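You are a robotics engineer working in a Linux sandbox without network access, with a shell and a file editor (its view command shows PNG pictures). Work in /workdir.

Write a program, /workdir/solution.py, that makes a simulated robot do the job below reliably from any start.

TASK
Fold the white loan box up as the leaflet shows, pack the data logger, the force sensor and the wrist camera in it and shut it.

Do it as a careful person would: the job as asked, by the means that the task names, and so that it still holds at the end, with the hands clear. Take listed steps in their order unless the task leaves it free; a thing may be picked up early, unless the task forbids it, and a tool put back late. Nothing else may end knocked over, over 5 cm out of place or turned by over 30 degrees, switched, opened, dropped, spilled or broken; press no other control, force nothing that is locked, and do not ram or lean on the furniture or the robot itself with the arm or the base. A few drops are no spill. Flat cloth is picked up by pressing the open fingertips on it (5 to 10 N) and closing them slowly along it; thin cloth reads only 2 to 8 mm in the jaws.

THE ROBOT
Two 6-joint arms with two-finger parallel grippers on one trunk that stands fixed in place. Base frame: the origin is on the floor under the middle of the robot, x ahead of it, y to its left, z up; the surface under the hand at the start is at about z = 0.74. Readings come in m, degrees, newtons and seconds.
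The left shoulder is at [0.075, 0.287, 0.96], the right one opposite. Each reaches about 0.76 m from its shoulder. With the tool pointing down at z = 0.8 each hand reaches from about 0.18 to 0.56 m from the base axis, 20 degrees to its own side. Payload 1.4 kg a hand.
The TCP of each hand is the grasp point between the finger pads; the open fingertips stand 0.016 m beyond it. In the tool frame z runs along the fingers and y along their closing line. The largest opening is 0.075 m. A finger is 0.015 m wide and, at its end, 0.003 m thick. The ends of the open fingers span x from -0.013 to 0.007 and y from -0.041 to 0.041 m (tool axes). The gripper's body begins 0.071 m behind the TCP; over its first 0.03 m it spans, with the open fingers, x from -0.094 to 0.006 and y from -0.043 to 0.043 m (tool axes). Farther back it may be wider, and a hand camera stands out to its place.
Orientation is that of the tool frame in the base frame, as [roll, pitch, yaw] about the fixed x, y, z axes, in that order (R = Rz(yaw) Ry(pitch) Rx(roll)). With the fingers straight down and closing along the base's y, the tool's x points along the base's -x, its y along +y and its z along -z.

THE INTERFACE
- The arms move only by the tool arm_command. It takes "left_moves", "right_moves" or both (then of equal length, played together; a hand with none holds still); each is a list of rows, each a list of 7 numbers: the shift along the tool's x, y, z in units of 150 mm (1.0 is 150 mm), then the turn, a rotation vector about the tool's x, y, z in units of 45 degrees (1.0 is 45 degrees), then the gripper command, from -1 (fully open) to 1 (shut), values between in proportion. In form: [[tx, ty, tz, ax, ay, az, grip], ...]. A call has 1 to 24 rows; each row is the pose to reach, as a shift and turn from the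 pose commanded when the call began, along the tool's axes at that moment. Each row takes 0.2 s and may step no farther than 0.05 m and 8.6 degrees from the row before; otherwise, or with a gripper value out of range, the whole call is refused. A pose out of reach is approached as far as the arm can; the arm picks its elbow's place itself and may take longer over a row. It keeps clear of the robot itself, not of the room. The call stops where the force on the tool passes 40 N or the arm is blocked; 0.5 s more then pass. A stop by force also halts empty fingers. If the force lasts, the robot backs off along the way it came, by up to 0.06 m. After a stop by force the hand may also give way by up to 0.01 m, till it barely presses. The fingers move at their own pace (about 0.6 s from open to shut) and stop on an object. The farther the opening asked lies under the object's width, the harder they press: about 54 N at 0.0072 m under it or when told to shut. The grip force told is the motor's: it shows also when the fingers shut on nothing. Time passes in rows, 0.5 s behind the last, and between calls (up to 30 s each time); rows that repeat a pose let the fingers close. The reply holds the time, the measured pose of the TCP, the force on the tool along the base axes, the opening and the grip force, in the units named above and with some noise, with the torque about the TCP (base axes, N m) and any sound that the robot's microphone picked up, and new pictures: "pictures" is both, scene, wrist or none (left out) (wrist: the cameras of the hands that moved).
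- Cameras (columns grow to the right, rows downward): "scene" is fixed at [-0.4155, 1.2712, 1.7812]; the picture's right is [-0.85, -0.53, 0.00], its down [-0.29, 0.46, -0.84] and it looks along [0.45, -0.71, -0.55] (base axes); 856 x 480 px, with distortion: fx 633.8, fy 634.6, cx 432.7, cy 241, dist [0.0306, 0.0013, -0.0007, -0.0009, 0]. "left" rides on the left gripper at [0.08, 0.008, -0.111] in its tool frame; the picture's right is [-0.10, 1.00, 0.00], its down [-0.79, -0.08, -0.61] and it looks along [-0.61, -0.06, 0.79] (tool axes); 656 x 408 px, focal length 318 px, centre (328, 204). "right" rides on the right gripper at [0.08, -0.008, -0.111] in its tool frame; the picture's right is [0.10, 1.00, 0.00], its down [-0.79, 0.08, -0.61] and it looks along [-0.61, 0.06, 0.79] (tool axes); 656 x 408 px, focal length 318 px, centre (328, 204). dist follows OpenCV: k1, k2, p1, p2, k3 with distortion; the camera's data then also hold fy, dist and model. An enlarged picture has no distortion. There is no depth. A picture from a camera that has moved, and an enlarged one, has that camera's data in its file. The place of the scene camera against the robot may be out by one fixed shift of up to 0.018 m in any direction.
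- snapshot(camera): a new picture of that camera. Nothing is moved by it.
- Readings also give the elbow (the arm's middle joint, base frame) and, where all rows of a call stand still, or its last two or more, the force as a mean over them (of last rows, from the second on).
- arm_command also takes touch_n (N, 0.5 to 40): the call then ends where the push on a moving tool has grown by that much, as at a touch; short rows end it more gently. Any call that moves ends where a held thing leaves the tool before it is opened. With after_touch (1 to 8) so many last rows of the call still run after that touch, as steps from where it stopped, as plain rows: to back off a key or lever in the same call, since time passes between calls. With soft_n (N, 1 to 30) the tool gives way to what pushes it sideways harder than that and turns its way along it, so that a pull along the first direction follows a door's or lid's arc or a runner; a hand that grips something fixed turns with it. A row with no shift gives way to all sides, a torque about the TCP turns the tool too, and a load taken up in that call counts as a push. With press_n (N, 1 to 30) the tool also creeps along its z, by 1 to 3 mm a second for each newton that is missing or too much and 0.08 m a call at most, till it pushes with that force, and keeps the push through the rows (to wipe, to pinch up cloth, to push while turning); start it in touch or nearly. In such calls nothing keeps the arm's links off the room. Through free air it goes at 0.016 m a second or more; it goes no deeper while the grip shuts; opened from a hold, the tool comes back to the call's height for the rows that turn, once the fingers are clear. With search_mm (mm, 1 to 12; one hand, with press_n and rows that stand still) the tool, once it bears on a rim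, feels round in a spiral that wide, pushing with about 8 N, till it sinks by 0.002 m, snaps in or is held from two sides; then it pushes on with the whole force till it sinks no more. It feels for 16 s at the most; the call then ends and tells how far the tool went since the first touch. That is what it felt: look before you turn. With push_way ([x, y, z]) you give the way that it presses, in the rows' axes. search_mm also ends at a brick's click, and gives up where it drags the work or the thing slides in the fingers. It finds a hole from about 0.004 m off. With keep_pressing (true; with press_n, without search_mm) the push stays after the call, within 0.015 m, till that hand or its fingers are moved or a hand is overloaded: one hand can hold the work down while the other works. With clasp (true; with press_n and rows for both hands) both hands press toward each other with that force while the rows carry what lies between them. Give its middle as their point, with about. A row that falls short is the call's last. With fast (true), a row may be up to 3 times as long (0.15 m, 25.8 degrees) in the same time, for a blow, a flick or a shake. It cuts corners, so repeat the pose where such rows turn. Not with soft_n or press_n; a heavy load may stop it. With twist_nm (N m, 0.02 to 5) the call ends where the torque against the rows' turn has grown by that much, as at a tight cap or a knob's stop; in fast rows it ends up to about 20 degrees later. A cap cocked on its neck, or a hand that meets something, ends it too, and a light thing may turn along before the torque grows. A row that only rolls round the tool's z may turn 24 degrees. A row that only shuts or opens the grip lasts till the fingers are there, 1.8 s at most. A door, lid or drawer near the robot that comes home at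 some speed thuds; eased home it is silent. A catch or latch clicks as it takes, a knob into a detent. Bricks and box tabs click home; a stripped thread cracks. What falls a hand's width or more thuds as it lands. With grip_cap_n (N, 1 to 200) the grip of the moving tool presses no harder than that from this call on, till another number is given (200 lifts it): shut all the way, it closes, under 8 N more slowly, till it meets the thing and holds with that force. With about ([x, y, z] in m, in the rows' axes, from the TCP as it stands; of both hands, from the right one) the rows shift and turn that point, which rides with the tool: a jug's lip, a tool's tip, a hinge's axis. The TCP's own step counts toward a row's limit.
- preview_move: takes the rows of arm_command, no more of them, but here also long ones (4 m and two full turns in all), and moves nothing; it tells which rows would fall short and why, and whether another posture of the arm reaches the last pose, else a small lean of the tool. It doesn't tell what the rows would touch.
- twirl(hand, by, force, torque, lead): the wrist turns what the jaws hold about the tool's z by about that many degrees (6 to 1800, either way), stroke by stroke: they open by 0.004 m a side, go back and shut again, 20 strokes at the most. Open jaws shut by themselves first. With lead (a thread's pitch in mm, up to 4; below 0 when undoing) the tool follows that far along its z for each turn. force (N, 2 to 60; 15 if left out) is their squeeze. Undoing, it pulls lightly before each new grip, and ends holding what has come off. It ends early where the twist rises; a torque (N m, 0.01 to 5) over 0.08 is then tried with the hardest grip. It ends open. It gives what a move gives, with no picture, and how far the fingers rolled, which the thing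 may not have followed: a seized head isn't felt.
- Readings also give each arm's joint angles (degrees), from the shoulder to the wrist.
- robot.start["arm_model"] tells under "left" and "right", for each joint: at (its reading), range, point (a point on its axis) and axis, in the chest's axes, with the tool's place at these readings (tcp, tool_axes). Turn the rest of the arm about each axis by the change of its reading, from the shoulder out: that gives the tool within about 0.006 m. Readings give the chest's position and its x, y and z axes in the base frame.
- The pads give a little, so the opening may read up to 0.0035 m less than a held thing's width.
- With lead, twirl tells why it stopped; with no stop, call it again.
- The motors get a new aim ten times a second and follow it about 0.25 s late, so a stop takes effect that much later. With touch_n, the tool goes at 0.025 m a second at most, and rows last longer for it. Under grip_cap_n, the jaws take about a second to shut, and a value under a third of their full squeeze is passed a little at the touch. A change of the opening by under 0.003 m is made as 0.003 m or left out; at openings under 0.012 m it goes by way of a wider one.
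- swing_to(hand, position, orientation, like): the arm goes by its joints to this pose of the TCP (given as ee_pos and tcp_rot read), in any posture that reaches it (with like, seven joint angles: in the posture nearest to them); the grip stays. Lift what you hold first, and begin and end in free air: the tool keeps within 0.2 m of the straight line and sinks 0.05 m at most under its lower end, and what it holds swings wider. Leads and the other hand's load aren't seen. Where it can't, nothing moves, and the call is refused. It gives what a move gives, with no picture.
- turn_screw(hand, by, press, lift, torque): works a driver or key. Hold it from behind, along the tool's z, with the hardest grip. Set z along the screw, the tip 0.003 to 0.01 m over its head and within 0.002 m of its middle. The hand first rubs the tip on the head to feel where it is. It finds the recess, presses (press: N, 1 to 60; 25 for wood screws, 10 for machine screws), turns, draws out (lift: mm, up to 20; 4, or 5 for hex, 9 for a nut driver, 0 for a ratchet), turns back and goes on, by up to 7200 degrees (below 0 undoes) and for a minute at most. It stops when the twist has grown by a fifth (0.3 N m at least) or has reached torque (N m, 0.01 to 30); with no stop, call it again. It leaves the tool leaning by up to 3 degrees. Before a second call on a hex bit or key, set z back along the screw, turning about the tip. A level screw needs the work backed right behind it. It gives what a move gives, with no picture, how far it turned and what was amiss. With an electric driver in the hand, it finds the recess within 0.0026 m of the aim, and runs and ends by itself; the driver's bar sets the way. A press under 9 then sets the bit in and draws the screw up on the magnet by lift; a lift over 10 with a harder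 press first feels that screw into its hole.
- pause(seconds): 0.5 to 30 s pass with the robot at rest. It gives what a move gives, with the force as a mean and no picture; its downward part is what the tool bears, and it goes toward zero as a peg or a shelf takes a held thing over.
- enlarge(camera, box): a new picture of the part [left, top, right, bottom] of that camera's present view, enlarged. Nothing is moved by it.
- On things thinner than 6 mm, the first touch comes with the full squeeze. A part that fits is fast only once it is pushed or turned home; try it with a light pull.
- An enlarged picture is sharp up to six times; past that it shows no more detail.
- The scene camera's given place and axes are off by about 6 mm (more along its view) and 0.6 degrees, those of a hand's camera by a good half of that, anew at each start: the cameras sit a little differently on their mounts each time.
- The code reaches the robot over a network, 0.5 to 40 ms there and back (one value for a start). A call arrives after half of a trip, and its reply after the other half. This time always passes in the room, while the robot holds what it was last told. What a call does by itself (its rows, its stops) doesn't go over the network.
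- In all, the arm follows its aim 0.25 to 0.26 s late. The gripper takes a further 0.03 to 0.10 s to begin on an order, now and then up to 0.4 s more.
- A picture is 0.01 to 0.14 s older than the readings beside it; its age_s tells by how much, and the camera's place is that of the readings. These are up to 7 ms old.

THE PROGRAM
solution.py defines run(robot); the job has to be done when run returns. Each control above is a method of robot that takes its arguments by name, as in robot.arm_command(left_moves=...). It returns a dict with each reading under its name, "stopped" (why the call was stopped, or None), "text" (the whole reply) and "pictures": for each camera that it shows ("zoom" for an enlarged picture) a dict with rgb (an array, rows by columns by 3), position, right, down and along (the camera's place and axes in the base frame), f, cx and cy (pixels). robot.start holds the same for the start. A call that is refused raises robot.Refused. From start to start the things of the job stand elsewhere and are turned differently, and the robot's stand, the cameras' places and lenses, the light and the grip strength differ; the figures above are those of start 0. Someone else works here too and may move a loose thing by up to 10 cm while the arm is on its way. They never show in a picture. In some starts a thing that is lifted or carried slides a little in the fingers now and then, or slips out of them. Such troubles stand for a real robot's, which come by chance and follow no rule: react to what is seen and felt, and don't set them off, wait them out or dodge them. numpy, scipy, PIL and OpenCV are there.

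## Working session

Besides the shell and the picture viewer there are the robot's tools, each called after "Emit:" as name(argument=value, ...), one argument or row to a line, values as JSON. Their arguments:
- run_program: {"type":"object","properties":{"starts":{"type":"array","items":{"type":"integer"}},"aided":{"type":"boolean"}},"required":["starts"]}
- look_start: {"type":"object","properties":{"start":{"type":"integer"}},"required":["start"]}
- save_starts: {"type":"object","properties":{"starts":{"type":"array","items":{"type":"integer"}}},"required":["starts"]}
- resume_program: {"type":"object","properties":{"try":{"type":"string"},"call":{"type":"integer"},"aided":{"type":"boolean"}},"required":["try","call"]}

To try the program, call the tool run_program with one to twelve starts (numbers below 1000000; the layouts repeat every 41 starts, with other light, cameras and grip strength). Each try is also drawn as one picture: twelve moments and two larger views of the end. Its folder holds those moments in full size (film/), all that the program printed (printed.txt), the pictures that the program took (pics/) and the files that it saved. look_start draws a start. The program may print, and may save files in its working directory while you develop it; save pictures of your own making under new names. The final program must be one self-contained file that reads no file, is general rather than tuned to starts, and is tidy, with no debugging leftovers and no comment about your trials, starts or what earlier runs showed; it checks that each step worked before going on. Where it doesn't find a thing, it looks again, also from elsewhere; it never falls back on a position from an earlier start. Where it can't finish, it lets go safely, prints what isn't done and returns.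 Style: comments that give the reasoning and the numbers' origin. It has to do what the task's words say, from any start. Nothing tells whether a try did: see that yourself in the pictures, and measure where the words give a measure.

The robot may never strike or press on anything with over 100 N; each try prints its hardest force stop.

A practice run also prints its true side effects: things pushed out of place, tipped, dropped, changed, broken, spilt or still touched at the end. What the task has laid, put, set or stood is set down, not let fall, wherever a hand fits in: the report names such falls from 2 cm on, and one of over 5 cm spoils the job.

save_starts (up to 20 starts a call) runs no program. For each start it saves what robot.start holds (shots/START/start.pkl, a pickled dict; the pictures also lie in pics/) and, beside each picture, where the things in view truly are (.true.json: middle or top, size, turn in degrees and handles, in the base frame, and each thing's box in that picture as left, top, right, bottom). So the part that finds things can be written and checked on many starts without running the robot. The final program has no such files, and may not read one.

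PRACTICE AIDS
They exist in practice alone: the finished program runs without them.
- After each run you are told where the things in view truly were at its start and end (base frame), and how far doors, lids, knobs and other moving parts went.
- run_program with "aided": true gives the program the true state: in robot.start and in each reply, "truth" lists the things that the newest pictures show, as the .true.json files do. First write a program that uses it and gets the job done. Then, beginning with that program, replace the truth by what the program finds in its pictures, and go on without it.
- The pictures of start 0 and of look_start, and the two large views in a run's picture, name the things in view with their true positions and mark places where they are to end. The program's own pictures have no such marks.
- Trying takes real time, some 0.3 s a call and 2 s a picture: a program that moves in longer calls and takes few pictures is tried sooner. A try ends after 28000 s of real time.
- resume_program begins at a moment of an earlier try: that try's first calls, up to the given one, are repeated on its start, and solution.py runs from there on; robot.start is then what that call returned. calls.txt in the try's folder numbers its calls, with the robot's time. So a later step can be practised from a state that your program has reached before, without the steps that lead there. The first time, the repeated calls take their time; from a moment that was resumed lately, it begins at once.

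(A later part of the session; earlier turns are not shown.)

```bash
cd /workdir; cat src/d_model.py src/e_view.py
```

```text
# ---------------------------------------------------------------- the box

def mirrored(half):
    return half + [(-u, v) for u, v in half[::-1]]


# The flat blank, measured in pictures: u across it, away from the robot, v toward the lid, from the
# middle of the base. Each panel has its parent, the foot of its crease and its outline.
CARD, SIDE, END, WALL, LID, WING = 3.0, 86.5, 81.5, 49.2, 153.3, 82.0
PANELS = {
    "base": (None, None, mirrored([(SIDE, -END), (SIDE, END)])),
    "front": ("base", (0, -END), mirrored([(88, -130.7), (88, -END)])),
    "top": ("front", (0, -130.7), mirrored([(84, -137.4), (84, -130.7)])),
    "inner": ("top", (0, -137.4), mirrored([(30.3, -182.6), (31.8, -185.6), (63.7, -185.6), (65, -182.6),
                                            (81, -182.6), (84, -137.4)])),
    "back": ("base", (0, END), mirrored([(87, END), (87, 130.7)])),
    "lid": ("back", (0, 130.7), mirrored([(83.2, 130.7), (83.2, 284)])),
    "flap": ("lid", (0, 284), mirrored([(77.8, 284), (65.8, 324.3)])),
    "far side": ("base", (SIDE, 0), [(SIDE, -78.3), (135.7, -78.3), (135.7, 78.3), (SIDE, 78.3)]),
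    "far front ear": ("far side", (0, -78.3),
                      [(89.8, -136.8), (124, -136.8), (133.8, -117.2), (133.8, -78.3), (89.8, -78.3)]),
    "far back ear": ("far side", (0, 78.3),
                     [(89.8, 78.3), (133.8, 78.3), (133.8, 114.8), (124.3, 134.2), (89.8, 134.2)]),
    "far wing": ("lid", (WING, 0), [(WING, 135.8), (96.5, 142.8), (106.3, 152.2), (115.3, 165.5),
                                    (123.7, 182), (123.7, 261.4), (WING, 276.8)]),
}
PANELS.update({name.replace("far", "near"):
               (parent.replace("far", "near"), (-foot[0], foot[1]), [(-u, v) for u, v in outline[::-1]])
               for name, (parent, foot, outline) in PANELS.items() if "far" in name})


def rim(outline, step=6.0):
    """Points along an outline that runs anticlockwise, and the outward direction at each."""
    points, normals = [], []
    for a, b in zip(np.array(outline), np.roll(outline, -1, 0)):
        count = int(norm(b - a) / step)
        points += [(*(a + (b - a) * (i + 0.5) / count), CARD / 2) for i in range(count)]
        normals += [np.cross((*(b - a), 0), Z) / norm(b - a)] * count
    return np.array(points), np.array(normals)


RIMS = {name: rim(outline) for name, (_, _, outline) in PANELS.items()}


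def panel_frames(frame, folds):
    """Where each panel lies when the creases stand at the angles in `folds` (0 if left out)."""
    frames = {"base": frame}
    for name, (parent, foot, _) in list(PANELS.items())[1:]:
        hinge, R = vec(*foot, CARD / 2), turn(np.cross((*foot, 0), Z) / norm(foot), folds.get(name, 0.0))
        frames[name] = Frame(frames[parent].world(hinge - R @ hinge), frames[parent].R @ R)
    return frames


def edge_points(frames, eye):
    """The rims of those faces of the card that are turned toward `eye`."""
    return np.vstack([frame.world(RIMS[name][0] + np.sign(frame.local(eye)[2]) * CARD / 2 * Z)
                      for name, frame in frames.items()])


def on_blank(points, margin=0.0):
    """Which points, in the blank's frame, lie on the flat blank or within `margin` of it."""
    outlines = [np.float32(outline) for _, _, outline in PANELS.values()]
    return np.array([any(cv2.pointPolygonTest(outline, (u, v), True) > -margin for outline in outlines)
                     for u, v, _ in points])


FREE_RIM = ~on_blank(np.vstack([points + 6 * normals for points, normals in RIMS.values()]), 2)


# ---------------------------------------------------------------- seeing

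def ramp(values, low, high):
    return np.clip((values - low) / (high - low), 0, 1)


def sample(image, pixels):
    """The image at (..., 2) pixel places; 0 outside it."""
    flat = np.float32(pixels).reshape(-1, pixels.shape[-2], 2)
    return cv2.remap(image, flat, None, cv2.INTER_LINEAR).reshape(pixels.shape[:-1])


def adjust(misses, x, spread, tolerance, rounds=3):
    """Gauss-Newton steps that shrug off misses well over `tolerance`, with x expected within `spread`."""
    for _ in range(rounds):
        miss = misses(x)
        slope = np.column_stack([(misses(x + d) - miss) / d.sum() for d in np.diag(spread / 1000)])
        weighted = slope.T / (1 + (miss / tolerance) ** 2)
        information = weighted @ slope + np.diag(spread ** -2)
        x = x - np.linalg.solve(information, weighted @ miss + x / spread ** 2)
    return x, information


def block(length, width, height):
    return np.array([(x * length / 2, y * width / 2, z) for x in (-1, 1) for y in (-1, 1) for z in (0, height)])


# Corners of a finger, from its tip in tool axes, with 3 mm to spare.
FINGER = np.array([(8, -3, 2), (8, 5, 2), (8, -3, -80), (8, 27, -80), (-6, -3, 2), (-94, -3, -62), (-94, 27, -62)])


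class View:
    """A hand camera's picture, sorted into green table and white card."""

    def __init__(self, arm, picture):
        self.arm, self.q = arm, arm.measured
        p, R = arm.chain(self.q)[:2]
        axes = np.column_stack([picture[key] for key in ("right", "down", "along")])
        self.mount = Frame((1000 * vec(*picture["position"]) - TABLE - p) @ R, R.T @ expm(logm(axes)))
        self.focal, self.centre = picture["f"], vec(picture["cx"], picture["cy"]) - 0.5
        rgb = cv2.GaussianBlur(np.float32(picture["rgb"]), (0, 0), 0.8)
        # The gripper's grey body always fills the foot of the picture, and so gives the colour cast.
        # Light tones show 85 % of that cast, and what is burnt out has to stay white.
        rows, columns = rgb.shape[:2]
        grey = rgb[int(0.91 * rows):, int(0.35 * columns):int(0.65 * columns)].mean((0, 1))
        gain = (grey.mean() / grey) ** 0.85
        self.rgb = np.minimum(rgb * gain, 255 * gain.min())
        self.clear, hand = np.ones((rows, columns), np.float32), Frame(*arm.pose(self.q))
        finger = FINGER + arm.opening / 2 * Y
        for part in (finger, finger * (1, -1, 1), block(104, 126, 24) - (44, 0, 104)):
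            cv2.fillConvexPoly(self.clear, cv2.convexHull(np.int32(self.project(hand.world(part)))), 0)
        red, green, blue = cv2.split(cv2.GaussianBlur(self.rgb, (0, 0), 1.0))
        # The table is 13 to 30 % greener than red, in glare 5 %; card in deep shade still reads 70.
        self.table = ramp(green - red, 1.5 + 0.02 * green, 3 + 0.06 * green) * (blue < 1.1 * green + 5) * self.clear
        self.card = ramp(red, 55, 90) * (self.clear - self.table)
        self.bare = 0, 0  # the stretch of x, if known, where nothing but the box is white
        self.paleness = 2.5 * self.rgb[..., 0] - 1.5 * self.rgb[..., 1]

    def camera(self):
        (p, R), errors = self.arm.pose(self.q), self.arm.errors
        return Frame(p + R @ (self.mount.origin + errors[12:15]), R @ expm(errors[15:]) @ self.mount.R)

    def project(self, points):
        seen = self.camera().local(points)
        return self.focal * seen[..., :2] / np.maximum(seen[..., 2:], 1.0) + self.centre

    def ground(self, pixels, height=0.0):
        """Where the rays through these pixels meet a level plane."""
        camera, slopes = self.camera(), (np.asarray(pixels) - self.centre) / self.focal
        rays = slopes @ camera.R[:, :2].T + camera.R[:, 2]
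        return camera.origin + rays * (height - camera.origin[2]) / np.minimum(rays[..., 2:], -1e-3)

    def silhouette(self, frames):
        """Which edge points stand against the background here, and their outward way in the picture."""
        points = edge_points(frames, self.camera().origin)
        outward = np.vstack([RIMS[name][1] @ frame.R.T for name, frame in frames.items()])
        along = np.vstack([np.cross(RIMS[name][1], Z) @ frame.R.T for name, frame in frames.items()])
        pixels = self.project(points)
        normals = (self.project(points + along) - pixels)[:, ::-1] * [1, -1]
        normals /= np.linalg.norm(normals, axis=1, keepdims=True) + 1e-9
        normals *= np.sign(np.sum(normals * (self.project(points + outward) - pixels), 1, keepdims=True))
        background = np.ones_like(self.card)
        for name, frame in frames.items():
            for face in (0, CARD):
                corners = self.project(frame.world([(u, v, face) for u, v in PANELS[name][2]]))
                cv2.fillPoly(background, [np.int32(corners.clip(-20000, 20000).round())], 0)
        keep = sample(background, pixels + 3 * normals) * sample(background, pixels + 8 * normals) > 0.9
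        return np.flatnonzero(keep), normals[keep]

    def find_edges(self, pixels, normals, reach):
        """Along each normal, the sharpest step from card to table; also whether there is one."""
        steps = np.arange(-reach, reach + 0.1, 0.25)
        line, normals = pixels[:, None] + steps[:, None] * normals[:, None], normals[:, None]
        # The card's cut edge is dark and shows up to 8 pixels wide, so the green may begin late.
        beyond = np.maximum(sample(self.table, line + 4 * normals), sample(self.table, line + 9 * normals))
        drop = sample(self.paleness, line - normals) - sample(self.paleness, line + normals)
        drop *= beyond * sample(self.card, line - 3 * normals) > 0.3
        return line[np.arange(len(line)), drop.argmax(1)], drop.max(1) > 20


def search(views, frame, folds, span, swing):
    """The best of a grid of places on the table round `frame`, within span mm and swing degrees."""
    frames, best = panel_frames(frame, folds), (-np.inf, frame)
    pitch, step = np.clip(span / 10, 4, 12), np.clip(swing / 4, 2, 6)
    offsets = np.arange(-(span // pitch), span // pitch + 1) * pitch
    shifts = np.array([(x, y, 0) for x in offsets for y in offsets])
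    rims = []
    for view in views:
        outward = np.vstack([RIMS[name][1] @ panel.R.T for name, panel in frames.items()])
        points = edge_points(frames, view.camera().origin)
        keep = view.silhouette(frames)[0] if folds else np.flatnonzero(FREE_RIM)
        rims.append((view, frame.local(points[keep[::2]]), outward[keep[::2]] @ frame.R * (pitch / 2 + 3)))
    for angle in np.arange(-(swing // step), swing // step + 1) * step:
        trial, score = Frame(frame.origin, turn(Z, angle) @ frame.R), np.zeros(len(shifts))
        for view, points, margin in rims:
            if len(points):
                inside, outside = (view.project(trial.world(points + way * margin) + shifts[:, None])
                                   for way in (-1, 1))
                score += np.sum(sample(view.card, inside) * sample(view.table, outside)
                                - sample(view.table, inside), 1)
        score -= 0.002 * np.linalg.norm(shifts, axis=1) + 0.01 * abs(angle)  # of equals, the nearest
        if score.max() > best[0]:
            best = score.max(), Frame(trial.origin + shifts[score.argmax()], trial.R)
    return best[1]


class Fit:
    """The box's pose, and the angles of the creases in `loose`, that lay its outline on the pictures."""

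    def __init__(self, views, frame, folds, lift=1.0, tilt=0.4, loose=(), reaches=(9, 6, 4, 3)):
        self.start, self.given, self.loose = frame, folds, loose
        spread = vec(20, 20, lift, tilt, tilt, 8, *[15] * len(loose))
        x = np.zeros(len(spread))
        for reach in reaches:
            self.match(views, x, reach)
            # Neighbouring points err together, so each counts as if it were good to 3 pixels only.
            x, self.information = adjust(lambda x: self.misses(x) / 3, x, spread, reach / 12)
        self.frame, self.folds = self.state(x)
        self.hits = int(np.sum(np.abs(self.misses(x)) < 1.5))
        # Points that find no edge may be hidden, but green inside the outline or card outside tells against it.
        self.agreement = self.hits / (self.hits + self.against + 1)

    def state(self, x):
        folds = {**self.given, **{name: self.given.get(name, 0) + d for name, d in zip(self.loose, x[6:])}}
        return Frame(self.start.origin + x[:3], expm(np.radians(x[3:6])) @ self.start.R), folds

    def match(self, views, x, reach):
        frames, self.matches, self.against = panel_frames(*self.state(x)), [], 0
        for view in views:
            keep, normals = view.silhouette(frames)
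            if len(keep):
                pixels = view.project(edge_points(frames, view.camera().origin)[keep])
                edges, found = view.find_edges(pixels, normals, reach)
                self.matches.append((view, keep[found], normals[found], edges[found]))
                behind = view.ground(pixels + 7 * normals)[:, 0]
                stray = sample(view.card, pixels + 7 * normals) * (view.bare[0] < behind) * (behind < view.bare[1])
                self.against += np.sum((sample(view.table, pixels - 4 * normals) + stray)[~found] > 0.5)

    def misses(self, x):
        frames = panel_frames(*self.state(x))
        return np.concatenate([[]] + [
            np.sum((view.project(edge_points(frames, view.camera().origin)[keep]) - edges) * normals, 1)
            for view, keep, normals, edges in self.matches])
```

```bash
cd /workdir; cat src/g_bench.py src/h_items.py
```

```text
# ---------------------------------------------------------------- knowing the bench

# Poses to calibrate in: turn of the camera toward the arm's own side, lean ahead, lean outward, height.
# The high ones pass over anything on the table, the low ones are like those used in folding.
HIGH_VIEWS = [(45, -10, 10, 200), (90, -8, 0, 190), (70, 8, -15, 150), (20, -20, -10, 200), (0, 0, 0, 180),
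              (-30, -10, 25, 190)]
LOW_VIEWS = [(45, 0, 0, 150), (120, 0, 0, 90), (90, -35, 15, 100), (90, 0, 30, 80), (80, 25, 15, 90),
             (0, 15, 0, 90), (-50, 0, 10, 100), (0, -10, 45, 90)]
# From these the right camera sees all that the right hand can reach: x, y, azimuth and lean ahead.
LOOKOUTS = [(280, -300, 180, 0), (420, -200, 180, -10), (330, -150, 270, 0), (300, -150, 120, 0),
            (400, -60, 200, -10), (430, -330, 190, -10), (300, -30, 230, 0)]


class Bench(Rig):
    """What the robot knows of the table and the things on it, and how it finds that out."""

    def __init__(self, robot):
        super().__init__(robot)
        self.views = [View(arm, robot.start["pictures"][arm.name]) for arm in self.arms]
        self.box, self.folds, self.items, self.surveys = None, {}, {}, []
        self.near_edge = self.right_edge = self.leaflet = None
        self.inside, self.taken_from, self.glance = [], None, (None, [])

    def view(self, arm):
        self.wait(0.5)  # till the arm stands quite still
        return View(arm, self.robot.snapshot(camera=arm.name)["pictures"][arm.name])

    def work_in(self, frame):
        self.left.frame = self.right.frame = frame

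    def rest(self, *arms, apart=250):
        """Queue the way to where a hand is clear of the work and its camera looks at it."""
        for arm in arms:
            frame, arm.frame = arm.frame, WORLD
            arm.rise(80)
            arm.to((310, 50 + arm.side * apart, 200), stance(180 - 45 * arm.side, -12, 22 * arm.side), OPEN,
                   step=35, swing=True)
            arm.frame = frame

    def find_blank(self):
        """Search all round for the flat blank, from further along the table if need be, and calibrate on it."""
        view = self.views[0]
        for apart in (250, 400, 100):
            sighting = Sighting(view, search([view], spot(420, 160), {}, 260, 180))
            if sighting.good and self.box is None:
                self.box = spot(*sighting.frame().origin[:2], sighting.frame().yaw)
                return self.survey(HIGH_VIEWS)
            self.box = None
            self.rest(self.right)
            self.rest(self.left, apart=apart)
            view = self.view(self.left)
        raise Trouble("the flat box is not seen")

    def survey(self, poses):
        """Calibrate both arms by looking at the flat blank from many sides."""
        views = []
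        self.work_in(WORLD)
        for arm in self.arms:
            self.rest(self.other(arm), apart=380)
            self.play()
            target = self.box.world((0, 50, 0)) + 50 * arm.side * Y
            for azimuth, ahead, outward, height in poses:
                R = stance(180 - arm.side * azimuth, ahead, arm.side * outward)
                sight = R @ (-80, 0, 127)  # from the camera past the fingertips
                p = target - sight * height / -sight[2]
                p = vec(np.clip(p[0], 280, 390), arm.side * np.clip(arm.side * p[1], 20, 450), height)
                if arm.reaches(p, R):
                    arm.to(p, R, OPEN, step=35, swing=True)
                    views.append(self.view(arm))
                    arm.learn_friction()
            self.rest(arm)
            views.append(self.view(arm))
        self.views += views
        self.calibrate_on(views)

    def calibrate_on(self, views):
        """The second round starts from the first one's result, and so lays each outline more surely."""
        for span in (80, 0):
            sightings = [Sighting(view, search([view], self.box, {}, span, span / 8)) for view in views]
            sightings = [sighting for sighting in sightings if sighting.good]
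            if min(sum(sighting.view.arm is arm for sighting in sightings) for arm in self.arms) < 2:
                raise Trouble("the blank is not seen well enough to calibrate on")
            self.box = calibrate(self.arms, self.surveys + [sightings])
        self.surveys.append(sightings)

    def map_table(self):
        """Find the table's near and right edges, and the nearest thing that stands behind the work."""
        self.views += [self.look_out(*lookout) for lookout in LOOKOUTS[:3]]
        xs, ys = np.arange(150, 700, 5), np.arange(-560, 350, 5)
        grid = np.array([[(x, y, 0) for y in ys] for x in xs])
        green = np.max([sample(view.table, view.project(grid)) for view in self.views], 0) > 0.6
        self.near_edge = xs[np.argmax(green[:, ys > -300].mean(1) > 0.3)]
        self.right_edge = ys[np.argmax(green[(xs > self.near_edge) & (xs < 560)].mean(0) > 0.7)]
        free = green | on_blank(self.box.local(grid.reshape(-1, 3)), 10).reshape(green.shape)
        behind = np.uint8(~free[xs > 440][:, ys > -60])
        taken = cv2.morphologyEx(behind, cv2.MORPH_OPEN, np.ones((11, 11)), borderValue=0)  # not the instruments
        self.leaflet = xs[xs > 440][taken.any(1)].min(initial=xs[-1])

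    def look_out(self, x, y, azimuth, lean):
        self.right.frame = WORLD
        self.right.rise(80)
        self.right.to((x, y, 190), stance(azimuth, lean), OPEN, step=35, swing=True)
        return self.view(self.right)

    def spy(self, name, views):
        """Whether these views show the instrument on the table; notes its place if so."""
        matches = [(error, place) for error, place in (find_item(view, name) for view in views)
                   if error < 4 and np.all(place.origin[:2] > (self.near_edge, self.right_edge))
                   and np.all(place.origin[:2] < (850, 400))]
        if matches:
            self.items[name] = min(matches, key=lambda match: match[0])[1]
        return bool(matches)

    def look_for(self, name):
        if not any(self.spy(name, [self.look_out(*lookout)]) for lookout in LOOKOUTS):
            raise Trouble(f"the {name} is not seen")

    def look_at_box(self, apart):
        """Views from both hands at rest. The raised lid's outside mirrors the table's green, so then only one."""
        if self.glance[0] != (self.reply["clock"], apart):
            self.rest(*self.arms, apart=apart)
            self.play()
            for arm in self.arms:
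                if arm.lost or norm(arm.tip() - arm.goal()[0]) > 10:
                    self.regain(arm)
            views = [self.view(arm) for arm in self.arms]
            self.glance = (self.reply["clock"], apart), views
        for view in self.glance[1] if self.folds else ():
            view.bare = self.near_edge + 15, self.leaflet - 15
        return self.glance[1][self.folds.get("back", 0) > 0:]

    def locate(self, *shapes):
        """Take both hands off the work and measure the box anew; moves are then given in its frame.

        Returns the creases' measured angles. If one of `shapes` fits clearly better than self.folds, it counts."""
        shapes = [self.folds] + [{**self.folds, **shape} for shape in shapes if shape.items() - self.folds.items()]
        for apart in (250, 350):
            views = self.look_at_box(apart)
            for span, swing in ((24, 8), (130, 42)):
                fits = [Fit(views, search(views, self.box, folds, span, swing), folds, loose=list(folds))
                        for folds in shapes]
                fit = min(fits, key=lambda fit: (fit.hits < 60, fit.against - 8 * (fit is fits[0])))
                if fit.hits >= 60 and fit.agreement > 0.88:
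                    self.box, self.folds = spot(*fit.frame.origin[:2], fit.frame.yaw), fit.given
                    self.work_in(self.box)
                    return {name: fit.folds.get(name, 0.0) for name in PANELS}
        raise Trouble("the box is not seen in the shape that it should have")

    def slide_box(self, x, y, within=20):
        """Locate the box and, while it is out of place, drag it with a fingertip of each hand."""
        for drags in range(9):
            folds = self.locate()
            off = self.box.origin - (x, y, 0)
            if abs(off[0]) < within + drags and abs(off[1]) < 25 and abs(self.box.yaw) < 7:
                return folds
            # The blank sweeps the least room when it turns about v = 40.
            swing, pivot = np.clip(-self.box.yaw, -45, 45), 40 * Y
            start, end = self.box.world(pivot), vec(x, y, 0) + pivot
            way = []
            for t in np.linspace(0, 1, int(max(norm(end - start) / 8, abs(swing) / 3)) + 2):
                R = turn(Z, self.box.yaw + t * swing)
                way.append(Frame(start + t * (end - start) - R @ pivot, R))
            across = 110 * way[len(way) // 2].R.T @ Y
            places = (150 * Y, -115 * Y) if abs(swing) < 45 else (pivot + across, pivot - across)
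            holds = dict(zip(self.arms, places))
            if self.box.world(places[1])[1] > 130:  # too far over for the right hand
                holds = {self.left: 50 * Y}
            self.drag({arm: [frame.world(place + CARD * Z) for frame in way] for arm, place in holds.items()},
                      lambda arm: stance(180 - 40 * arm.side, 0, 15 * arm.side), 8)
        raise Trouble("the box does not slide into place")

    def drag(self, ways, stance_of, force):
        """Press on something and draw it along; the pads grip about four times as well as the table."""
        self.work_in(WORLD)
        for arm, way in ways.items():
            farthest = max(way, key=lambda p: norm(p - arm.shoulder))
            self.press(arm, way[0], arm.leaning(farthest + 50 * Z, stance_of(arm)), force)
        self.play()
        for arm, way in ways.items():
            arm.accept()
            offset, run = arm.tip() - way[0], way[-1] - way[0]
            for p in way:
                arm.to(p + offset, push=force * (0.2 * run / max(norm(run), 20) - Z))
        self.play()
        for arm in ways:  # the soft arms lag behind: make that up, then leave straight upward
            arm.to(arm.goal()[0] + 0.7 * (arm.goal()[0] - arm.tip()) * (1, 1, 0), step=5)
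        self.play()
        for arm in ways:
            arm.accept()
            arm.to(push=-force * Z)
            arm.rise(60)
        self.play()


# ---------------------------------------------------------------- moving the instruments

# Places in the box. They leave 15 mm along the walls for wings and flap, and room for a finger in between.
BERTHS = {"data logger": (-32, 30), "wrist camera": (-42, -29), "force sensor": (39, -6)}
GRIP_HEIGHT = 6.0


def squared(R):
    """The stance R, turned about the upright till the jaws close along y."""
    return turn(Z, 90 - np.degrees(np.arctan2(R[1, 1], R[0, 1]))) @ R


class Packer(Bench):
    """Picks the instruments up and puts them down, always with the right hand."""

    def obstacles(self, name):
        """Points on the other instruments and on the box's walls, which a finger must not come down on."""
        points = [place.world(ITEMS[other][0] * scale) for other, place in self.items.items() if other != name
                  for scale in (1, (1, 0, 1), (0, 1, 1))]
        if self.folds:
            points.append(self.box.world(RIMS["base"][0]))
        return np.vstack(points)[:, :2]

    def grasp(self, name, berth):
        """The best stance to take an instrument in: square to its faces, upright, and clear of its neighbours."""
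        place, period, arm = self.items[name], ITEMS[name][1], self.right
        p, obstacles, options = place.origin + GRIP_HEIGHT * Z, self.obstacles(name), []
        easiest = np.degrees(np.arctan2(*(arm.shoulder - p)[1::-1])) % 360
        for azimuth in easiest + np.arange(-105, 106, 3):
            skew = abs(wrap(azimuth - place.yaw, period)) if period > 15 else 0
            fingers = p[:2] + np.outer((-38, 38), cs(azimuth + 90))
            crowding = max(18 - np.linalg.norm(obstacles - fingers[:, None], axis=2).min(), 0)
            options += [(skew + 0.6 * abs(lean) + 4 * crowding + abs(azimuth - easiest) / 15, azimuth, lean)
                        for lean in range(-30, 31, 5) if skew < 20]
        for _, azimuth, lean in sorted(options):
            R = stance(azimuth) @ turn(Y, lean)  # leant about the closing line, both tips are equally low
            delivers = berth is None or abs(lean) <= 20 and arm.reaches(self.box.world((*berth, 80)),
                                                                        self.box.R @ squared(R))
            if delivers and arm.reaches(p, R, 68) and arm.reaches(p + 74 * Z, R, 68):
                return R
        return None

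    def approach(self, name, berth):
        """Hover over an instrument till a look from there confirms its place: it may have been moved."""
        arm = self.right
        for _ in range(8):
            arm.frame, place = WORLD, self.items[name]
            R = self.grasp(name, berth)
            inward = (arm.shoulder - place.origin) * (1, 1, 0)
            beyond, inward = norm(inward) - 500, inward / norm(inward)
            azimuth = np.degrees(np.arctan2(inward[1], inward[0])) % 360
            if R is None:
                arm.hover(place.origin + max(beyond, 80) * inward, stance(azimuth, *15 * inward[:2]), OPEN, 100)
            else:
                arm.rise(80)
                arm.to(place.origin + 70 * Z, R, OPEN, step=35, swing=True)
            if not self.spy(name, [self.view(arm)]):
                self.look_for(name)
            elif norm(self.items[name].origin - place.origin) < 15:
                if R is not None and self.grasp(name, berth) is not None:
                    return self.grasp(name, berth)
                # Too far off to grip. With its camera to the side the hand can lean further, and draw it nearer.
                top = self.items[name].origin + 20 * Z + 6 * inward
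                way = [top + s * inward for s in np.arange(0, np.clip(beyond, 40, 100), 8)]
                self.drag({arm: way}, lambda _: stance(azimuth + 80), 5)
                self.items[name] = spot(*way[-1][:2], self.items[name].yaw)
        raise Trouble(f"the {name} cannot be got at")

    def take(self, name, berth=None):
        """Grip an instrument with 25 N. Returns the stance that holds it level with the camera at azimuth 180."""
        arm, R = self.right, self.approach(name, berth)
        p = self.items[name].origin + GRIP_HEIGHT * Z
        arm.to(p + 60 * Z, R, swing=True)
        arm.to(p + 22 * Z)
        self.play()
        arm.to(p, step=5)
        self.play()
        if arm.tip()[2] > GRIP_HEIGHT + 8:
            raise Trouble(f"a finger has landed on something beside the {name}")
        self.grip(arm, name, width=(34, 58), grip_cap_n=25)
        self.taken_from = p, R
        return squared(R)

    def put(self, name, p, R, height):
        """Carry what is held no higher than need be, and open only when it stands."""
        arm = self.right
        arm.rise(height)
        arm.to((p[0], p[1], height), R, step=25, swing=True)
        self.play()
        if arm.opening < 30:
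            raise Trouble(f"the {name} has slipped out")
        arm.to(p + 20 * Z)
        arm.to(p + (GRIP_HEIGHT - 1) * Z, push=-Z, step=5)
        self.play()
        if arm.tip()[2] > p[2] + GRIP_HEIGHT + 10:
            raise Trouble(f"the {name} has come down on something")
        self.items[name] = spot(*arm.frame.world(p)[:2], Frame(p, arm.frame.R @ R).yaw)
        self.release(arm, arm.opening + 12, 80)
        self.play()

    def clear_room(self):
        """The front wall and the hand that folds it need the table up to y = -220: set the instruments aside."""
        for name in ITEMS:
            if name not in self.items and not self.spy(name, self.views):
                self.look_for(name)
        arm, y = self.right, max(-320, self.right_edge + 55)
        for name in sorted(ITEMS, key=lambda name: norm(self.items[name].origin - arm.shoulder)):
            if self.items[name].origin[1] < max(y + 15, -275) and self.items[name].origin[0] < 560:
                continue
            R = self.take(name)
            others = [place.origin for other, place in self.items.items() if other != name]
            places = [vec(x, row, 0) for x in range(self.near_edge + 55, 551, 10) for row in (y, y - 80)
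                      if row >= self.right_edge + 55 and arm.reaches((x, row, 0), R) and arm.reaches((x, row, 80), R)]
            self.put(name, min(places, default=self.items[name].origin,
                               key=lambda p: abs(p[0] - 290) - p[1] - 20 * min(95, *(norm(p - o) for o in others))),
                     R, 45)

    def packed(self):
        """The instruments that a look from above shows inside the box, clear of where wings and flap go."""
        self.locate()
        self.right.hover((-30, 0), stance(180), OPEN, 100)
        view = self.view(self.right)
        return [name for name in ITEMS if self.spy(name, [view]) and np.all(
            np.abs(self.box.local(self.items[name].world(ITEMS[name][0]))[:, :2] - (0, 6)) < (75, 68))]

    def pack(self):
        if any(norm(place.origin - self.box.origin) < 120 for place in self.items.values()):
            self.inside = self.packed()
        for name, berth in BERTHS.items():
            if name not in self.inside:
                self.locate()
                R = self.take(name, berth)
                self.right.frame = self.box
                self.put(name, vec(*berth, CARD), R, 72)
        self.inside = self.packed()
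        if len(self.inside) < len(ITEMS):
            raise Trouble(f"only these are seen in their places: {self.inside}")
```

```bash
cd /workdir; cat src/i_fold.py
```

```text
# ---------------------------------------------------------------- folding

# Card springs back. A crease that is held for some seconds keeps about half of its angle, and only one that
# is bent to its limit, near 140 degrees, stays at a right angle. So walls, ears and wings are overfolded.
SET_TIME = 7.0
SIDES = {1: "far", -1: "near"}
# The front wall's creases when it has sprung open again, and when it is rolled shut, which squares the sides.
CURLED = dict(front=50, top=50, inner=35)
ROLLED = {"front": 89, "top": 81, "inner": 98, "far side": 89, "near side": 89}
DONE = True  # what a step returns when it sees its work done; till then it is called again


class Folder(Packer):
    """The steps of the leaflet. Places are in the box's frame: u away from the robot, v toward the lid."""

    def usual_x(self):
        """Both hands reach every part of a box that lies here; it may hang over the table's edge a little."""
        return max(min(370, self.leaflet - 140), self.near_edge + 55)

    def overfold(self, outward, angle):
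        """Roll the left hand, which grips an upright panel, inward about the panel's crease, and back."""
        arm, axis = self.left, np.cross(outward, Z)
        crease = arm.goal()[0] * (1, 1, 0) + CARD / 2 * Z
        angle = arm.roll(crease, axis, angle, push=-2 * Z)
        self.wait(SET_TIME)
        if arm.opening < 0.8:
            raise Trouble("the card has slipped out of the jaws")
        arm.roll(crease, axis, -angle, push=0 * Z)

    def start_far_side(self):
        """Flat card gives no hold. So pin the far side, and tip the rest up by its near edge, on a pad's friction."""
        # The finger has to come down either squarely on the table or clear of its edge.
        x = np.clip(self.leaflet - 160, 352, self.usual_x())
        if self.near_edge + 105 < x < self.near_edge + 168:
            x = self.near_edge + (168 if self.near_edge < 250 else 105)
        self.slide_box(x, 75, within=8)
        left, right = self.arms
        self.press(right, (115, -55, CARD), stance(270, -8, -35), 16)
        self.play()

        def at_edge(angle, out, up):
            """The outer finger's pad faces the cut edge; it leans only part of the way with the card."""
            lean, (c, s) = turn(Y, min(0.7 * angle - 6, 16)), cs(angle)
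            edge = vec(SIDE, 42, up) + (2 * SIDE + WALL + out) * vec(-c, 0, s)
            return edge + lean @ X * OPEN / 2, lean @ stance(90, 0, 20)

        def bear(push):
            left.accept()
            left.to(push=push)
            self.play()

        left.hover(*at_edge(0, 8, 0), OPEN, 60)
        left.to(*at_edge(0, 8, 10))
        self.play()
        left.to(*at_edge(0, 7, -2), step=4)
        self.play()
        bear(-8 * Z)
        for lift in (-2, 0, 2, 4, 6):  # ease off till the fingertip slides in to the edge
            height = left.tip()[2]
            bear(vec(4.5, 0, lift))
            if lift >= 0 and left.tip()[2] > height + 0.8:
                break
        bear(vec(1.5, 0, -12))  # and down past it again
        bear(vec(4, 0, -6))
        left.accept()
        found = left.tip() - at_edge(0, 0, 0)[0]

        def tip_to(angles, force):
            for angle in angles:
                left.to(*at_edge(angle, -found[0], found[2] + 1), push=turn(Y, angle) @ (force, 0, 0.7), step=40)

        self.folds["far side"] = 20
        tip_to((1, 3, *range(6, 55, 6)), 4.5)
        self.wait(4)
        tip_to(range(47, 11, -7), 3.5)
        right.rise(60)  # held flat any longer, the crease would lose its bend again
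        self.play()
        left.to(left.goal()[0] - 10 * X, push=0 * Z, step=4)

    def start_near_side(self):
        """The far side is now a handle: with the near side pinned, tip the box about the near crease."""
        left, right = self.arms
        self.slide_box(max(380, self.near_edge + 135), 55, within=12)
        self.press(right, (-112, -55, CARD), stance(265, 2, -30), 14)
        self.play()
        left.hover((90, 50), left.leaning(vec(90, 50, 75), stance(90, 0, 40)), 45, 75)
        left.to((90, 50, 32))
        self.grip(left, "far side", (SIDE, 50, 32))
        self.folds["near side"] = 20
        crease = left.goal()[0] * (1, 1, 0) + (-2 * SIDE, 0, CARD / 2)
        tipped = -left.roll(crease, Y, -60)
        self.wait(6)
        left.roll(crease, Y, tipped - 25)
        self.play()
        right.rise(60)
        self.play()
        left.roll(crease, Y, 25)
        self.release(left, 40, 80)

    def raise_side(self, way, angle):
        """Push the edge of a side that stands at `angle` inward with one open finger, then grip and overfold it."""
        left, right = self.arms
        outward, crease, name = way * X, vec(way * SIDE, 50, 0), SIDES[way] + " side"
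        under = min(WALL * cs(angle)[1] - CARD, 24)  # how far the fingertip reaches below the edge
        self.press(right, (-25 * way, -50, CARD), stance(230, -3, -32), 18)
        self.play()

        def at_edge(now, out=0):
            (c, s), done = cs(now), (now - angle) / (70 - angle)
            gap, lean = min(WALL * c + 25 + 2 * out, OPEN), turn(Y, 5 * way * (1 - done))
            edge = crease + (WALL * c + CARD / 2 * s + out) * outward + (WALL * s - under - 2 * done) * Z
            return edge - lean @ outward * gap / 2, lean @ stance(90, 0, 39 - 4 * way), gap

        left.hover(*at_edge(angle, 8), 75)
        left.to(*at_edge(angle, 8), step=8)
        self.play()
        left.to(*at_edge(angle), push=-4 * outward)
        self.brace(left)
        self.play()
        for now in np.linspace(angle, 70, 4)[1:]:
            left.to(*at_edge(now), step=6)
            self.insist(left, cs(now)[0] * Z - cs(now)[1] * outward, 8)
        self.grip(left, name, crease + (WALL - under - 2) * Z)
        left.to(push=0 * Z)
        right.rise(30)
        self.play()
        left.accept()
        right.hover((0, -200), stance(230, 0, -25), 0, 80)
        self.play()
        self.folds[name] = 52
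        self.overfold(outward, 52)
        self.folds[name] = 82
        self.release(left, 40, 80)

    def fold_side(self, way):
        name = SIDES[way] + " side"
        angle = self.locate(*({name: angle} for angle in (0, 20, 52, 82)))[name]
        if angle > 70:
            return DONE
        if angle < 9:
            return self.start_far_side() if way > 0 else self.start_near_side()
        x = min(self.box.origin[0], self.leaflet - 178) if way > 0 else self.usual_x() + 5
        return self.raise_side(way, np.clip(self.slide_box(x, 70)[name], 10, 60))

    def fold_ear(self, way, end):
        """Grip the ear and twist it about its upright crease, while the other hand holds the far end down."""
        arm = self.left if end > 0 else self.right
        name, spin = f"{SIDES[way]} {'back' if end > 0 else 'front'} ear", way * end
        if self.locate({name: 0}, {name: 40})[name] > 60:
            return DONE
        self.slide_box(self.usual_x() - 5, 45)
        self.press(self.other(arm), (0, -120 if end > 0 else 160, CARD), stance(180 + 50 * end, 0, -28 * end), 12)
        # Taken at 30 degrees already, the ear leaves the wrist a twist that is within its range.
        crease, azimuth = vec(way * 89, end * 78.3, 0), 90 * end + 30 * spin
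        p = crease + vec(*45 * vec(*cs(azimuth)), 35)
        R = stance(180 + wrap(azimuth + 55 * spin, 180) - 55 * spin)
        arm.hover(p + 6 * way * X, arm.leaning(p + (6 * way, 0, 35), R), 70, 70)
        arm.to(p + 6 * way * X, R)
        self.grip(arm, name, p)
        self.folds[name] = 40
        arm.roll(crease, spin * Z, 115)
        self.wait(SET_TIME)
        if arm.opening < 0.8:
            raise Trouble(f"the {name} has slipped out of the jaws")
        self.folds[name] = 84
        arm.roll(crease, spin * Z, -55)
        return self.release(arm, 30, 75)

    def hold_far_side(self):
        self.left.hover((92, 48), stance(90, 0, 30), 45, 80)
        self.left.to((92, 48, 22))
        self.grip(self.left, "far side", (88, 48, 22))

    def leave_far_side(self):
        self.release(self.left, 40, 0)
        self.left.to(self.left.goal()[0] + (0, 30, 60))
        self.rest(self.left)

    def lead(self, place, lean, gap, push=(0, 0)):
        """Queue the right hand, leaning toward -v, so that its upper or leading fingertip comes to (v, z)."""
        self.right.to(vec(0, *(place - gap / 2 * vec(*cs(lean)))), turn(X, lean) @ stance(180, -10), gap,
                      vec(0, *push), step=8)

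    def swing_front(self, angles, gap, force):
        """Turn front wall, top and inner wall as one, by a fingertip 16 mm from their end."""
        for angle in angles:
            c, s = cs(angle)
            self.lead(vec(-END - 88 * c - 4 * s, CARD / 2 + 88 * s - 4 * c), 55 - angle / 18,
                      np.interp(angle, (60, 90), (1, gap)), (force * s, force * c))
        self.brace(self.right)
        self.play()

    def raise_front(self):
        """Lift the box so that a finger fits under its front, and bend that up till it stays half raised."""
        left, right = self.arms
        self.hold_far_side()
        p, R = left.goal()
        left.to(p + 45 * Z, turn(X, -4) @ R)
        self.play()
        right.hover((0, -215), turn(X, 55) @ stance(180, -10), 1, 50)
        right.to((0, -215, 10))
        right.to((0, -163, 10))
        self.play()
        left.to(p, R, step=8)
        left.to(push=-14 * Z)
        self.play()
        self.folds["front"] = 50
        self.swing_front(range(15, 46, 5), 1, 3)
        self.swing_front(range(50, 96, 5), 1, 3)
        self.wait(SET_TIME)
        self.swing_front(range(85, 29, -5), 1, 0)
        right.to((0, -215, 60))
        self.leave_far_side()

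    def roll_front(self, curled):
        """One finger rolls the wall over the ears while the other keeps it upright; then both squeeze it shut."""
        left, right = self.arms
        self.hold_far_side()
        left.to(push=-14 * Z)
        right.hover((0, -215), turn(X, 55) @ stance(180, -10), OPEN if curled else 1, 70)
        self.play()
        if curled:  # it has sprung open again: the upper finger passes over it
            self.lead(vec(-100, 90), 55, OPEN)
            self.lead(vec(-42, 97), 55, OPEN, (4, 0))
        else:
            self.swing_front(range(30, 91, 5), 45, 2)
        self.folds.update(CURLED)
        self.clicks = 0
        for angle in range(70 if curled else 10, 141, 10):
            (c, s), lean = cs(angle), np.interp(angle, (0, 70, 90, 135, 160), (50, 40, 30, 5, 0))
            place = vec(-END, 50.7) + 6.7 * vec(*cs(90 - angle / 2)) + 32 * vec(s, c) + 2.5 * vec(-c, s)
            c, s = cs(angle - 12)  # the card lags behind the finger, which must not slide toward the crease
            self.lead(place, lean, (place[0] + 86) / cs(lean)[0] if angle >= 70 else 47, (max(7 * c, 4), -8 * s))
            if angle % 30 == 0:
                self.brace(right)
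                self.insist(right, vec(0, max(c, 0), -s) / norm((max(c, 0), s)), 14)
        # The tabs jam on the base unless the squeeze comes low down, and the card gives way only slowly.
        gap = 28
        for _ in range(4):
            right.to((0, gap / 2 - 85.5, 12), stance(180, -10), gap, vec(0, 2, -10), step=4)
            self.wait(2)
            right.to(push=0 * Z)
            self.brace(right)
            right.to((0, -78, 12), gap=7)
            self.wait(3)
            if right.opening < 12:
                break
            gap = right.opening + 6
            right.to(gap=gap)
        else:
            raise Trouble("the inner wall does not go down")
        self.folds.update(ROLLED)
        self.leave_far_side()
        self.click_tabs()

    def click_tabs(self):
        """Tilting the squeezed double wall inward shears the inner wall down, which drives its tabs home."""
        self.play()
        self.right.accept()
        p, R = self.right.goal()
        for tilt in (18, 25):
            if self.clicks < 2:
                self.right.to(p - tilt * Y, turn(X, -tilt) @ R, push=-7 * Z)
                self.wait(1)
        self.right.to(p, R, push=0 * Z)
        self.release(self.right, 40, 75)

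    def fold_front(self):
        """Both tabs have to be heard clicking into their slots."""
        folds = self.locate(*(dict(front=angle, top=0, inner=0) for angle in (0, 25, 50)), CURLED,
                            dict(CURLED, front=20))
        if folds["front"] < 72:
            self.slide_box(self.usual_x(), 60)
            curled = folds["top"] + folds["inner"] > 40
            return self.roll_front(curled) if folds["front"] > 35 or curled else self.raise_front()
        self.folds.update(ROLLED)
        if self.clicks < 2:
            self.hold_front(-10, 12)
            return self.click_tabs()
        self.press_front()
        return DONE

    def press_front(self):
        """A push on the wall's top sinks its tabs fully."""
        self.press(self.right, (0, -76, 52), stance(260, 0, -5), 24)
        self.play()

    def hold_front(self, lean, height=18):
        """Take the box by its double front wall, which reads 8.5 mm in the jaws."""
        self.right.hover((0, -78), stance(180, lean), 40, 75)
        self.right.to((0, -78, height), step=8)
        self.grip(self.right, "front wall", width=(6, 13))

    def pinch_up(self, name, place, box_at, tilt, crease, R, lean):
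        """The right hand tilts the box till a flat panel points up, into the left hand's jaws. As both come
        down again the panel stays upright, and so is folded. The box ends at `place`; box_at(angle) is its
        frame on the way, as seen from there."""
        left, right = self.arms
        p, held = right.goal()
        self.box = place
        self.work_in(place)
        outward = vec(*PANELS[name][1], 0) / norm(PANELS[name][1])
        axis = np.cross(Z, outward)
        for angle in np.linspace(6, tilt, int(tilt / 6)):
            right.to(box_at(angle).world(p), box_at(angle).R @ held, step=20)
        jaws = Frame(box_at(tilt).world(crease) - 11 * Z, turn(axis, lean))  # the lid sags by 11 mm
        left.to(jaws.world(55 * Z) + 25 * Z, jaws.R @ R, OPEN, step=35, swing=True)
        self.play()
        left.to(jaws.world(55 * Z))
        left.to(jaws.world(12 * outward + 16 * Z))
        try:
            self.grip(left, name, jaws.world(16 * Z))
            for part in np.linspace(1, 0, 12)[1:]:
                upright = turn(axis, part * lean)
                right.to(box_at(part * tilt).world(p), box_at(part * tilt).R @ held, step=40)
                left.to(box_at(part * tilt).world(crease) + 23 * upright @ Z, upright @ R, step=40)
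        except Trouble:  # the box is put down in any case
            self.release(left, OPEN, 200)
            right.to(p, held)
            self.play()
            raise
        left.to(push=-3 * Z)
        self.release(right, 40, 75)
        self.play()
        left.accept()

    def fold_wing(self, way):
        # Leaning away from the robot costs reach, so the two wings differ in how the tilt is shared out.
        hand_lean, lowest, tilt, lean = (8, 90, 55, 0) if way > 0 else (-28, 124, 40, 15)
        name = SIDES[way] + " wing"
        if self.locate({name: 0}, {name: 45})[name] > 68:
            return DONE
        self.hold_front(hand_lean)
        self.pinch_up(name, spot(max(self.usual_x() - 11 + 11 * way, 346), -15 + 25 * way),
                      lambda a: Frame(vec(a / 2, 0, lowest * cs(a)[1] + min(a, 8)), turn(Y, -way * a)),
                      tilt, vec(way * WING, 222, CARD / 2), stance(90, 0, 34), lean)
        self.folds[name] = 45
        self.overfold(way * X, 58)
        self.folds[name] = 86
        return self.release(self.left, 40, 80)

    def fold_flap(self):
        """The flap is left to spring back some way: that is what will keep it tight against the front wall."""
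        self.locate({"flap": 0})
        if self.folds.get("flap"):
            return DONE
        foot = vec(0, -83, 0)
        self.hold_front(0)
        self.pinch_up("flap", spot(max(self.usual_x() + 5, self.near_edge + 105), 20),
                      lambda a: Frame(foot - turn(X, a) @ foot + min(a, 6) * Z, turn(X, a)),
                      25, vec(-35, 284, CARD / 2), stance(180, -20), 35)
        self.overfold(Y, 15)
        self.folds["flap"] = 56
        return self.release(self.left, 60, 80)

    def behind_lid(self, slope, along):
        """(v, z) on the lid's outside, when it has turned by `slope`. The back wall takes 77 % of that turn."""
        hinge = vec(END, CARD / 2) + WALL * vec(*cs(min(90, 0.77 * slope)))
        return hinge + along * vec(*cs(slope)) + CARD * vec(*cs(slope - 90))

    def push_lid(self, slopes, force=None):
        """Queue the left hand's way: one finger turns the lid, and late on the other keeps the back wall up."""
        for slope in slopes:
            place = self.behind_lid(slope, np.interp(slope, (55, 110), (125, 58)))
            span = np.interp(slope, (80, 120), (1, OPEN)) * vec(*cs(-58)) if slope <= 120 else vec(85, 36) - place
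            gap, lean = min(norm(span), OPEN), np.degrees(np.arctan2(span[1], span[0]))
            self.left.to(vec(0, *(place + gap / 2 * span / norm(span))),
                         turn(X, lean) @ stance(180, np.interp(slope, (20, 120), (-28, -10))), gap,
                         (force or np.interp(slope, (20, 110), (0.5, 3))) * vec(0, *cs(slope + 90)), step=14)

    def lift_lid(self, start):
        """With the front wall held, bring a finger under the lid and raise it till the back wall stands."""
        for slopes in np.array_split(np.arange(start, 126, 5), 3):
            self.push_lid(slopes)
            self.brace(self.left)
            self.play()

    def stand_back_wall(self):
        left, right = self.arms
        if self.locate(dict(back=0, lid=0), dict(back=20, lid=10))["back"] > 30:
            return DONE
        self.hold_front(0)
        p, R = right.goal()
        right.to(p + 5 * Z, turn(X, 8) @ R)  # lifts the lid's end, so that a finger fits under it
        left.to((0, 350, 90), turn(X, -58) @ stance(180, -32), 0, step=35, swing=True)
        left.to((0, 350, 15))
        left.to((0, 255, 15))
        self.play()
        right.to(p, R)
        right.to(push=-8 * Z)
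        self.play()
        self.lift_lid(10)
        self.folds.update(back=45, lid=12)
        self.wait(SET_TIME)
        self.push_lid(range(115, 34, -5), 0.1)
        self.brace(left)
        left.to(left.goal()[0] + 90 * Y, step=25)
        self.play()
        return self.release(right, 40, 75)

    def shut(self):
        left, right = self.arms
        folds = self.locate(*(dict(back=back, lid=lid, flap=60) for back, lid in ((50, 15), (52, 35), (52, 52))))
        if folds["back"] + folds["lid"] > 176:
            return DONE
        self.press_front()
        self.press(right, (0, -68, 51), stance(180, 0, -50), 10)
        left.to((0, 330, 80), turn(X, -58) @ stance(180, -28), 0, step=35, swing=True)
        self.play()
        self.lift_lid(30)
        self.push_lid(range(130, 151, 5))
        self.play()
        right.rise(58)
        right.to((0, -125, 62))
        right.to((0, -125, 125))

        def on_flap(slope, fold, out=2):
            """A point on the flap's outside, 26 mm from its crease."""
            return vec(0, *(vec(END, 50.7) + LID * vec(*cs(slope)) + 26 * vec(*cs(slope + fold))
                            + out * vec(*cs(slope + fold - 90))))

        right.to(on_flap(148, 53, 20))
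        right.to(on_flap(148, 53), step=5)
        self.play()
        # Lid and finger give way, so the flap has to be aimed at 125 degrees to clear the wall at about 105.
        for slope, fold in np.linspace((148, 53), (155, 125), 7):
            right.to(on_flap(slope, fold), push=-4 * vec(0, *cs(slope)), step=5)
        self.play()
        for slope, fold in np.linspace((158, 124), (170, 120), 5):
            right.to(on_flap(slope, fold), step=20)
            self.push_lid([slope])
        self.play()
        self.push_lid([172], 5)
        self.play()
        right.to(push=0 * Z)
        right.to(right.goal()[0] + (0, -30, 3), step=6)
        self.play()
        self.push_lid([176, 180], 6)
        self.wait(SET_TIME)
        left.to(push=0 * Z)
        left.to(left.goal()[0] + (0, 15, 10))
        left.to(left.goal()[0] + (0, 80, 60), step=25)
        self.folds.update(back=90, lid=90, flap=90)
        return self.wait(3)

    def let_go(self):
        """After trouble: take the strain off, put back what is held, open the jaws and get clear."""
        self.work_in(WORLD)
        for arm in self.arms:
            self.regain(arm)
        for arm in self.arms:
            try:
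                if arm is self.right and arm.gap == 0 and arm.opening > 30 and self.taken_from:
                    arm.hover(*self.taken_from, 0, 75)
                    arm.to(self.taken_from[0], step=5)
                self.release(arm, min(arm.opening + 30, OPEN), 80)
                if abs(arm.goal()[0][1] - 50) < 250:
                    arm.to(arm.goal()[0] + 60 * arm.side * Y, step=20)
                self.play()
            except Trouble as trouble:
                print(f"While letting go: {trouble}")
                arm.lost = True
            if arm.lost:
                self.regain(arm)

    def refine(self):
        self.slide_box(min(self.usual_x(), self.leaflet - 165), 75)
        self.survey(LOW_VIEWS)


def once(action):
    """A step for an action that checks its own result."""
    return lambda: action() or DONE


def steps(job):
    return [("find the box", once(job.find_blank)), ("look over the table", once(job.map_table)),
            ("make room", once(job.clear_room)), ("lay the box straight", once(job.refine)),
            *[("fold the sides", partial(job.fold_side, way)) for way in SIDES],
            *[("fold the ears", partial(job.fold_ear, way, end)) for end in (-1, 1) for way in SIDES],
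            ("roll the front wall", job.fold_front),
            *[("fold the wings", partial(job.fold_wing, way)) for way in (-1, 1)],
            ("fold the flap", job.fold_flap), ("stand the back wall up", job.stand_back_wall),
            ("pack the instruments", once(job.pack)), ("shut the box", job.shut)]


def work(job, todo):
    for arm in job.arms:
        job.regain(arm)
    for index, (what, step) in enumerate(todo):
        for _ in range(8):
            try:
                if step():
                    break
            except Trouble as trouble:
                print(f"Could not {what}: {trouble}")
                job.let_go()
        else:
            print("Not done: " + ", ".join(dict.fromkeys(what for what, _ in todo[index:])))
            return
    print("The box is folded, packed and shut.")


def run(robot):
    job = Folder(robot)
    work(job, steps(job))
```

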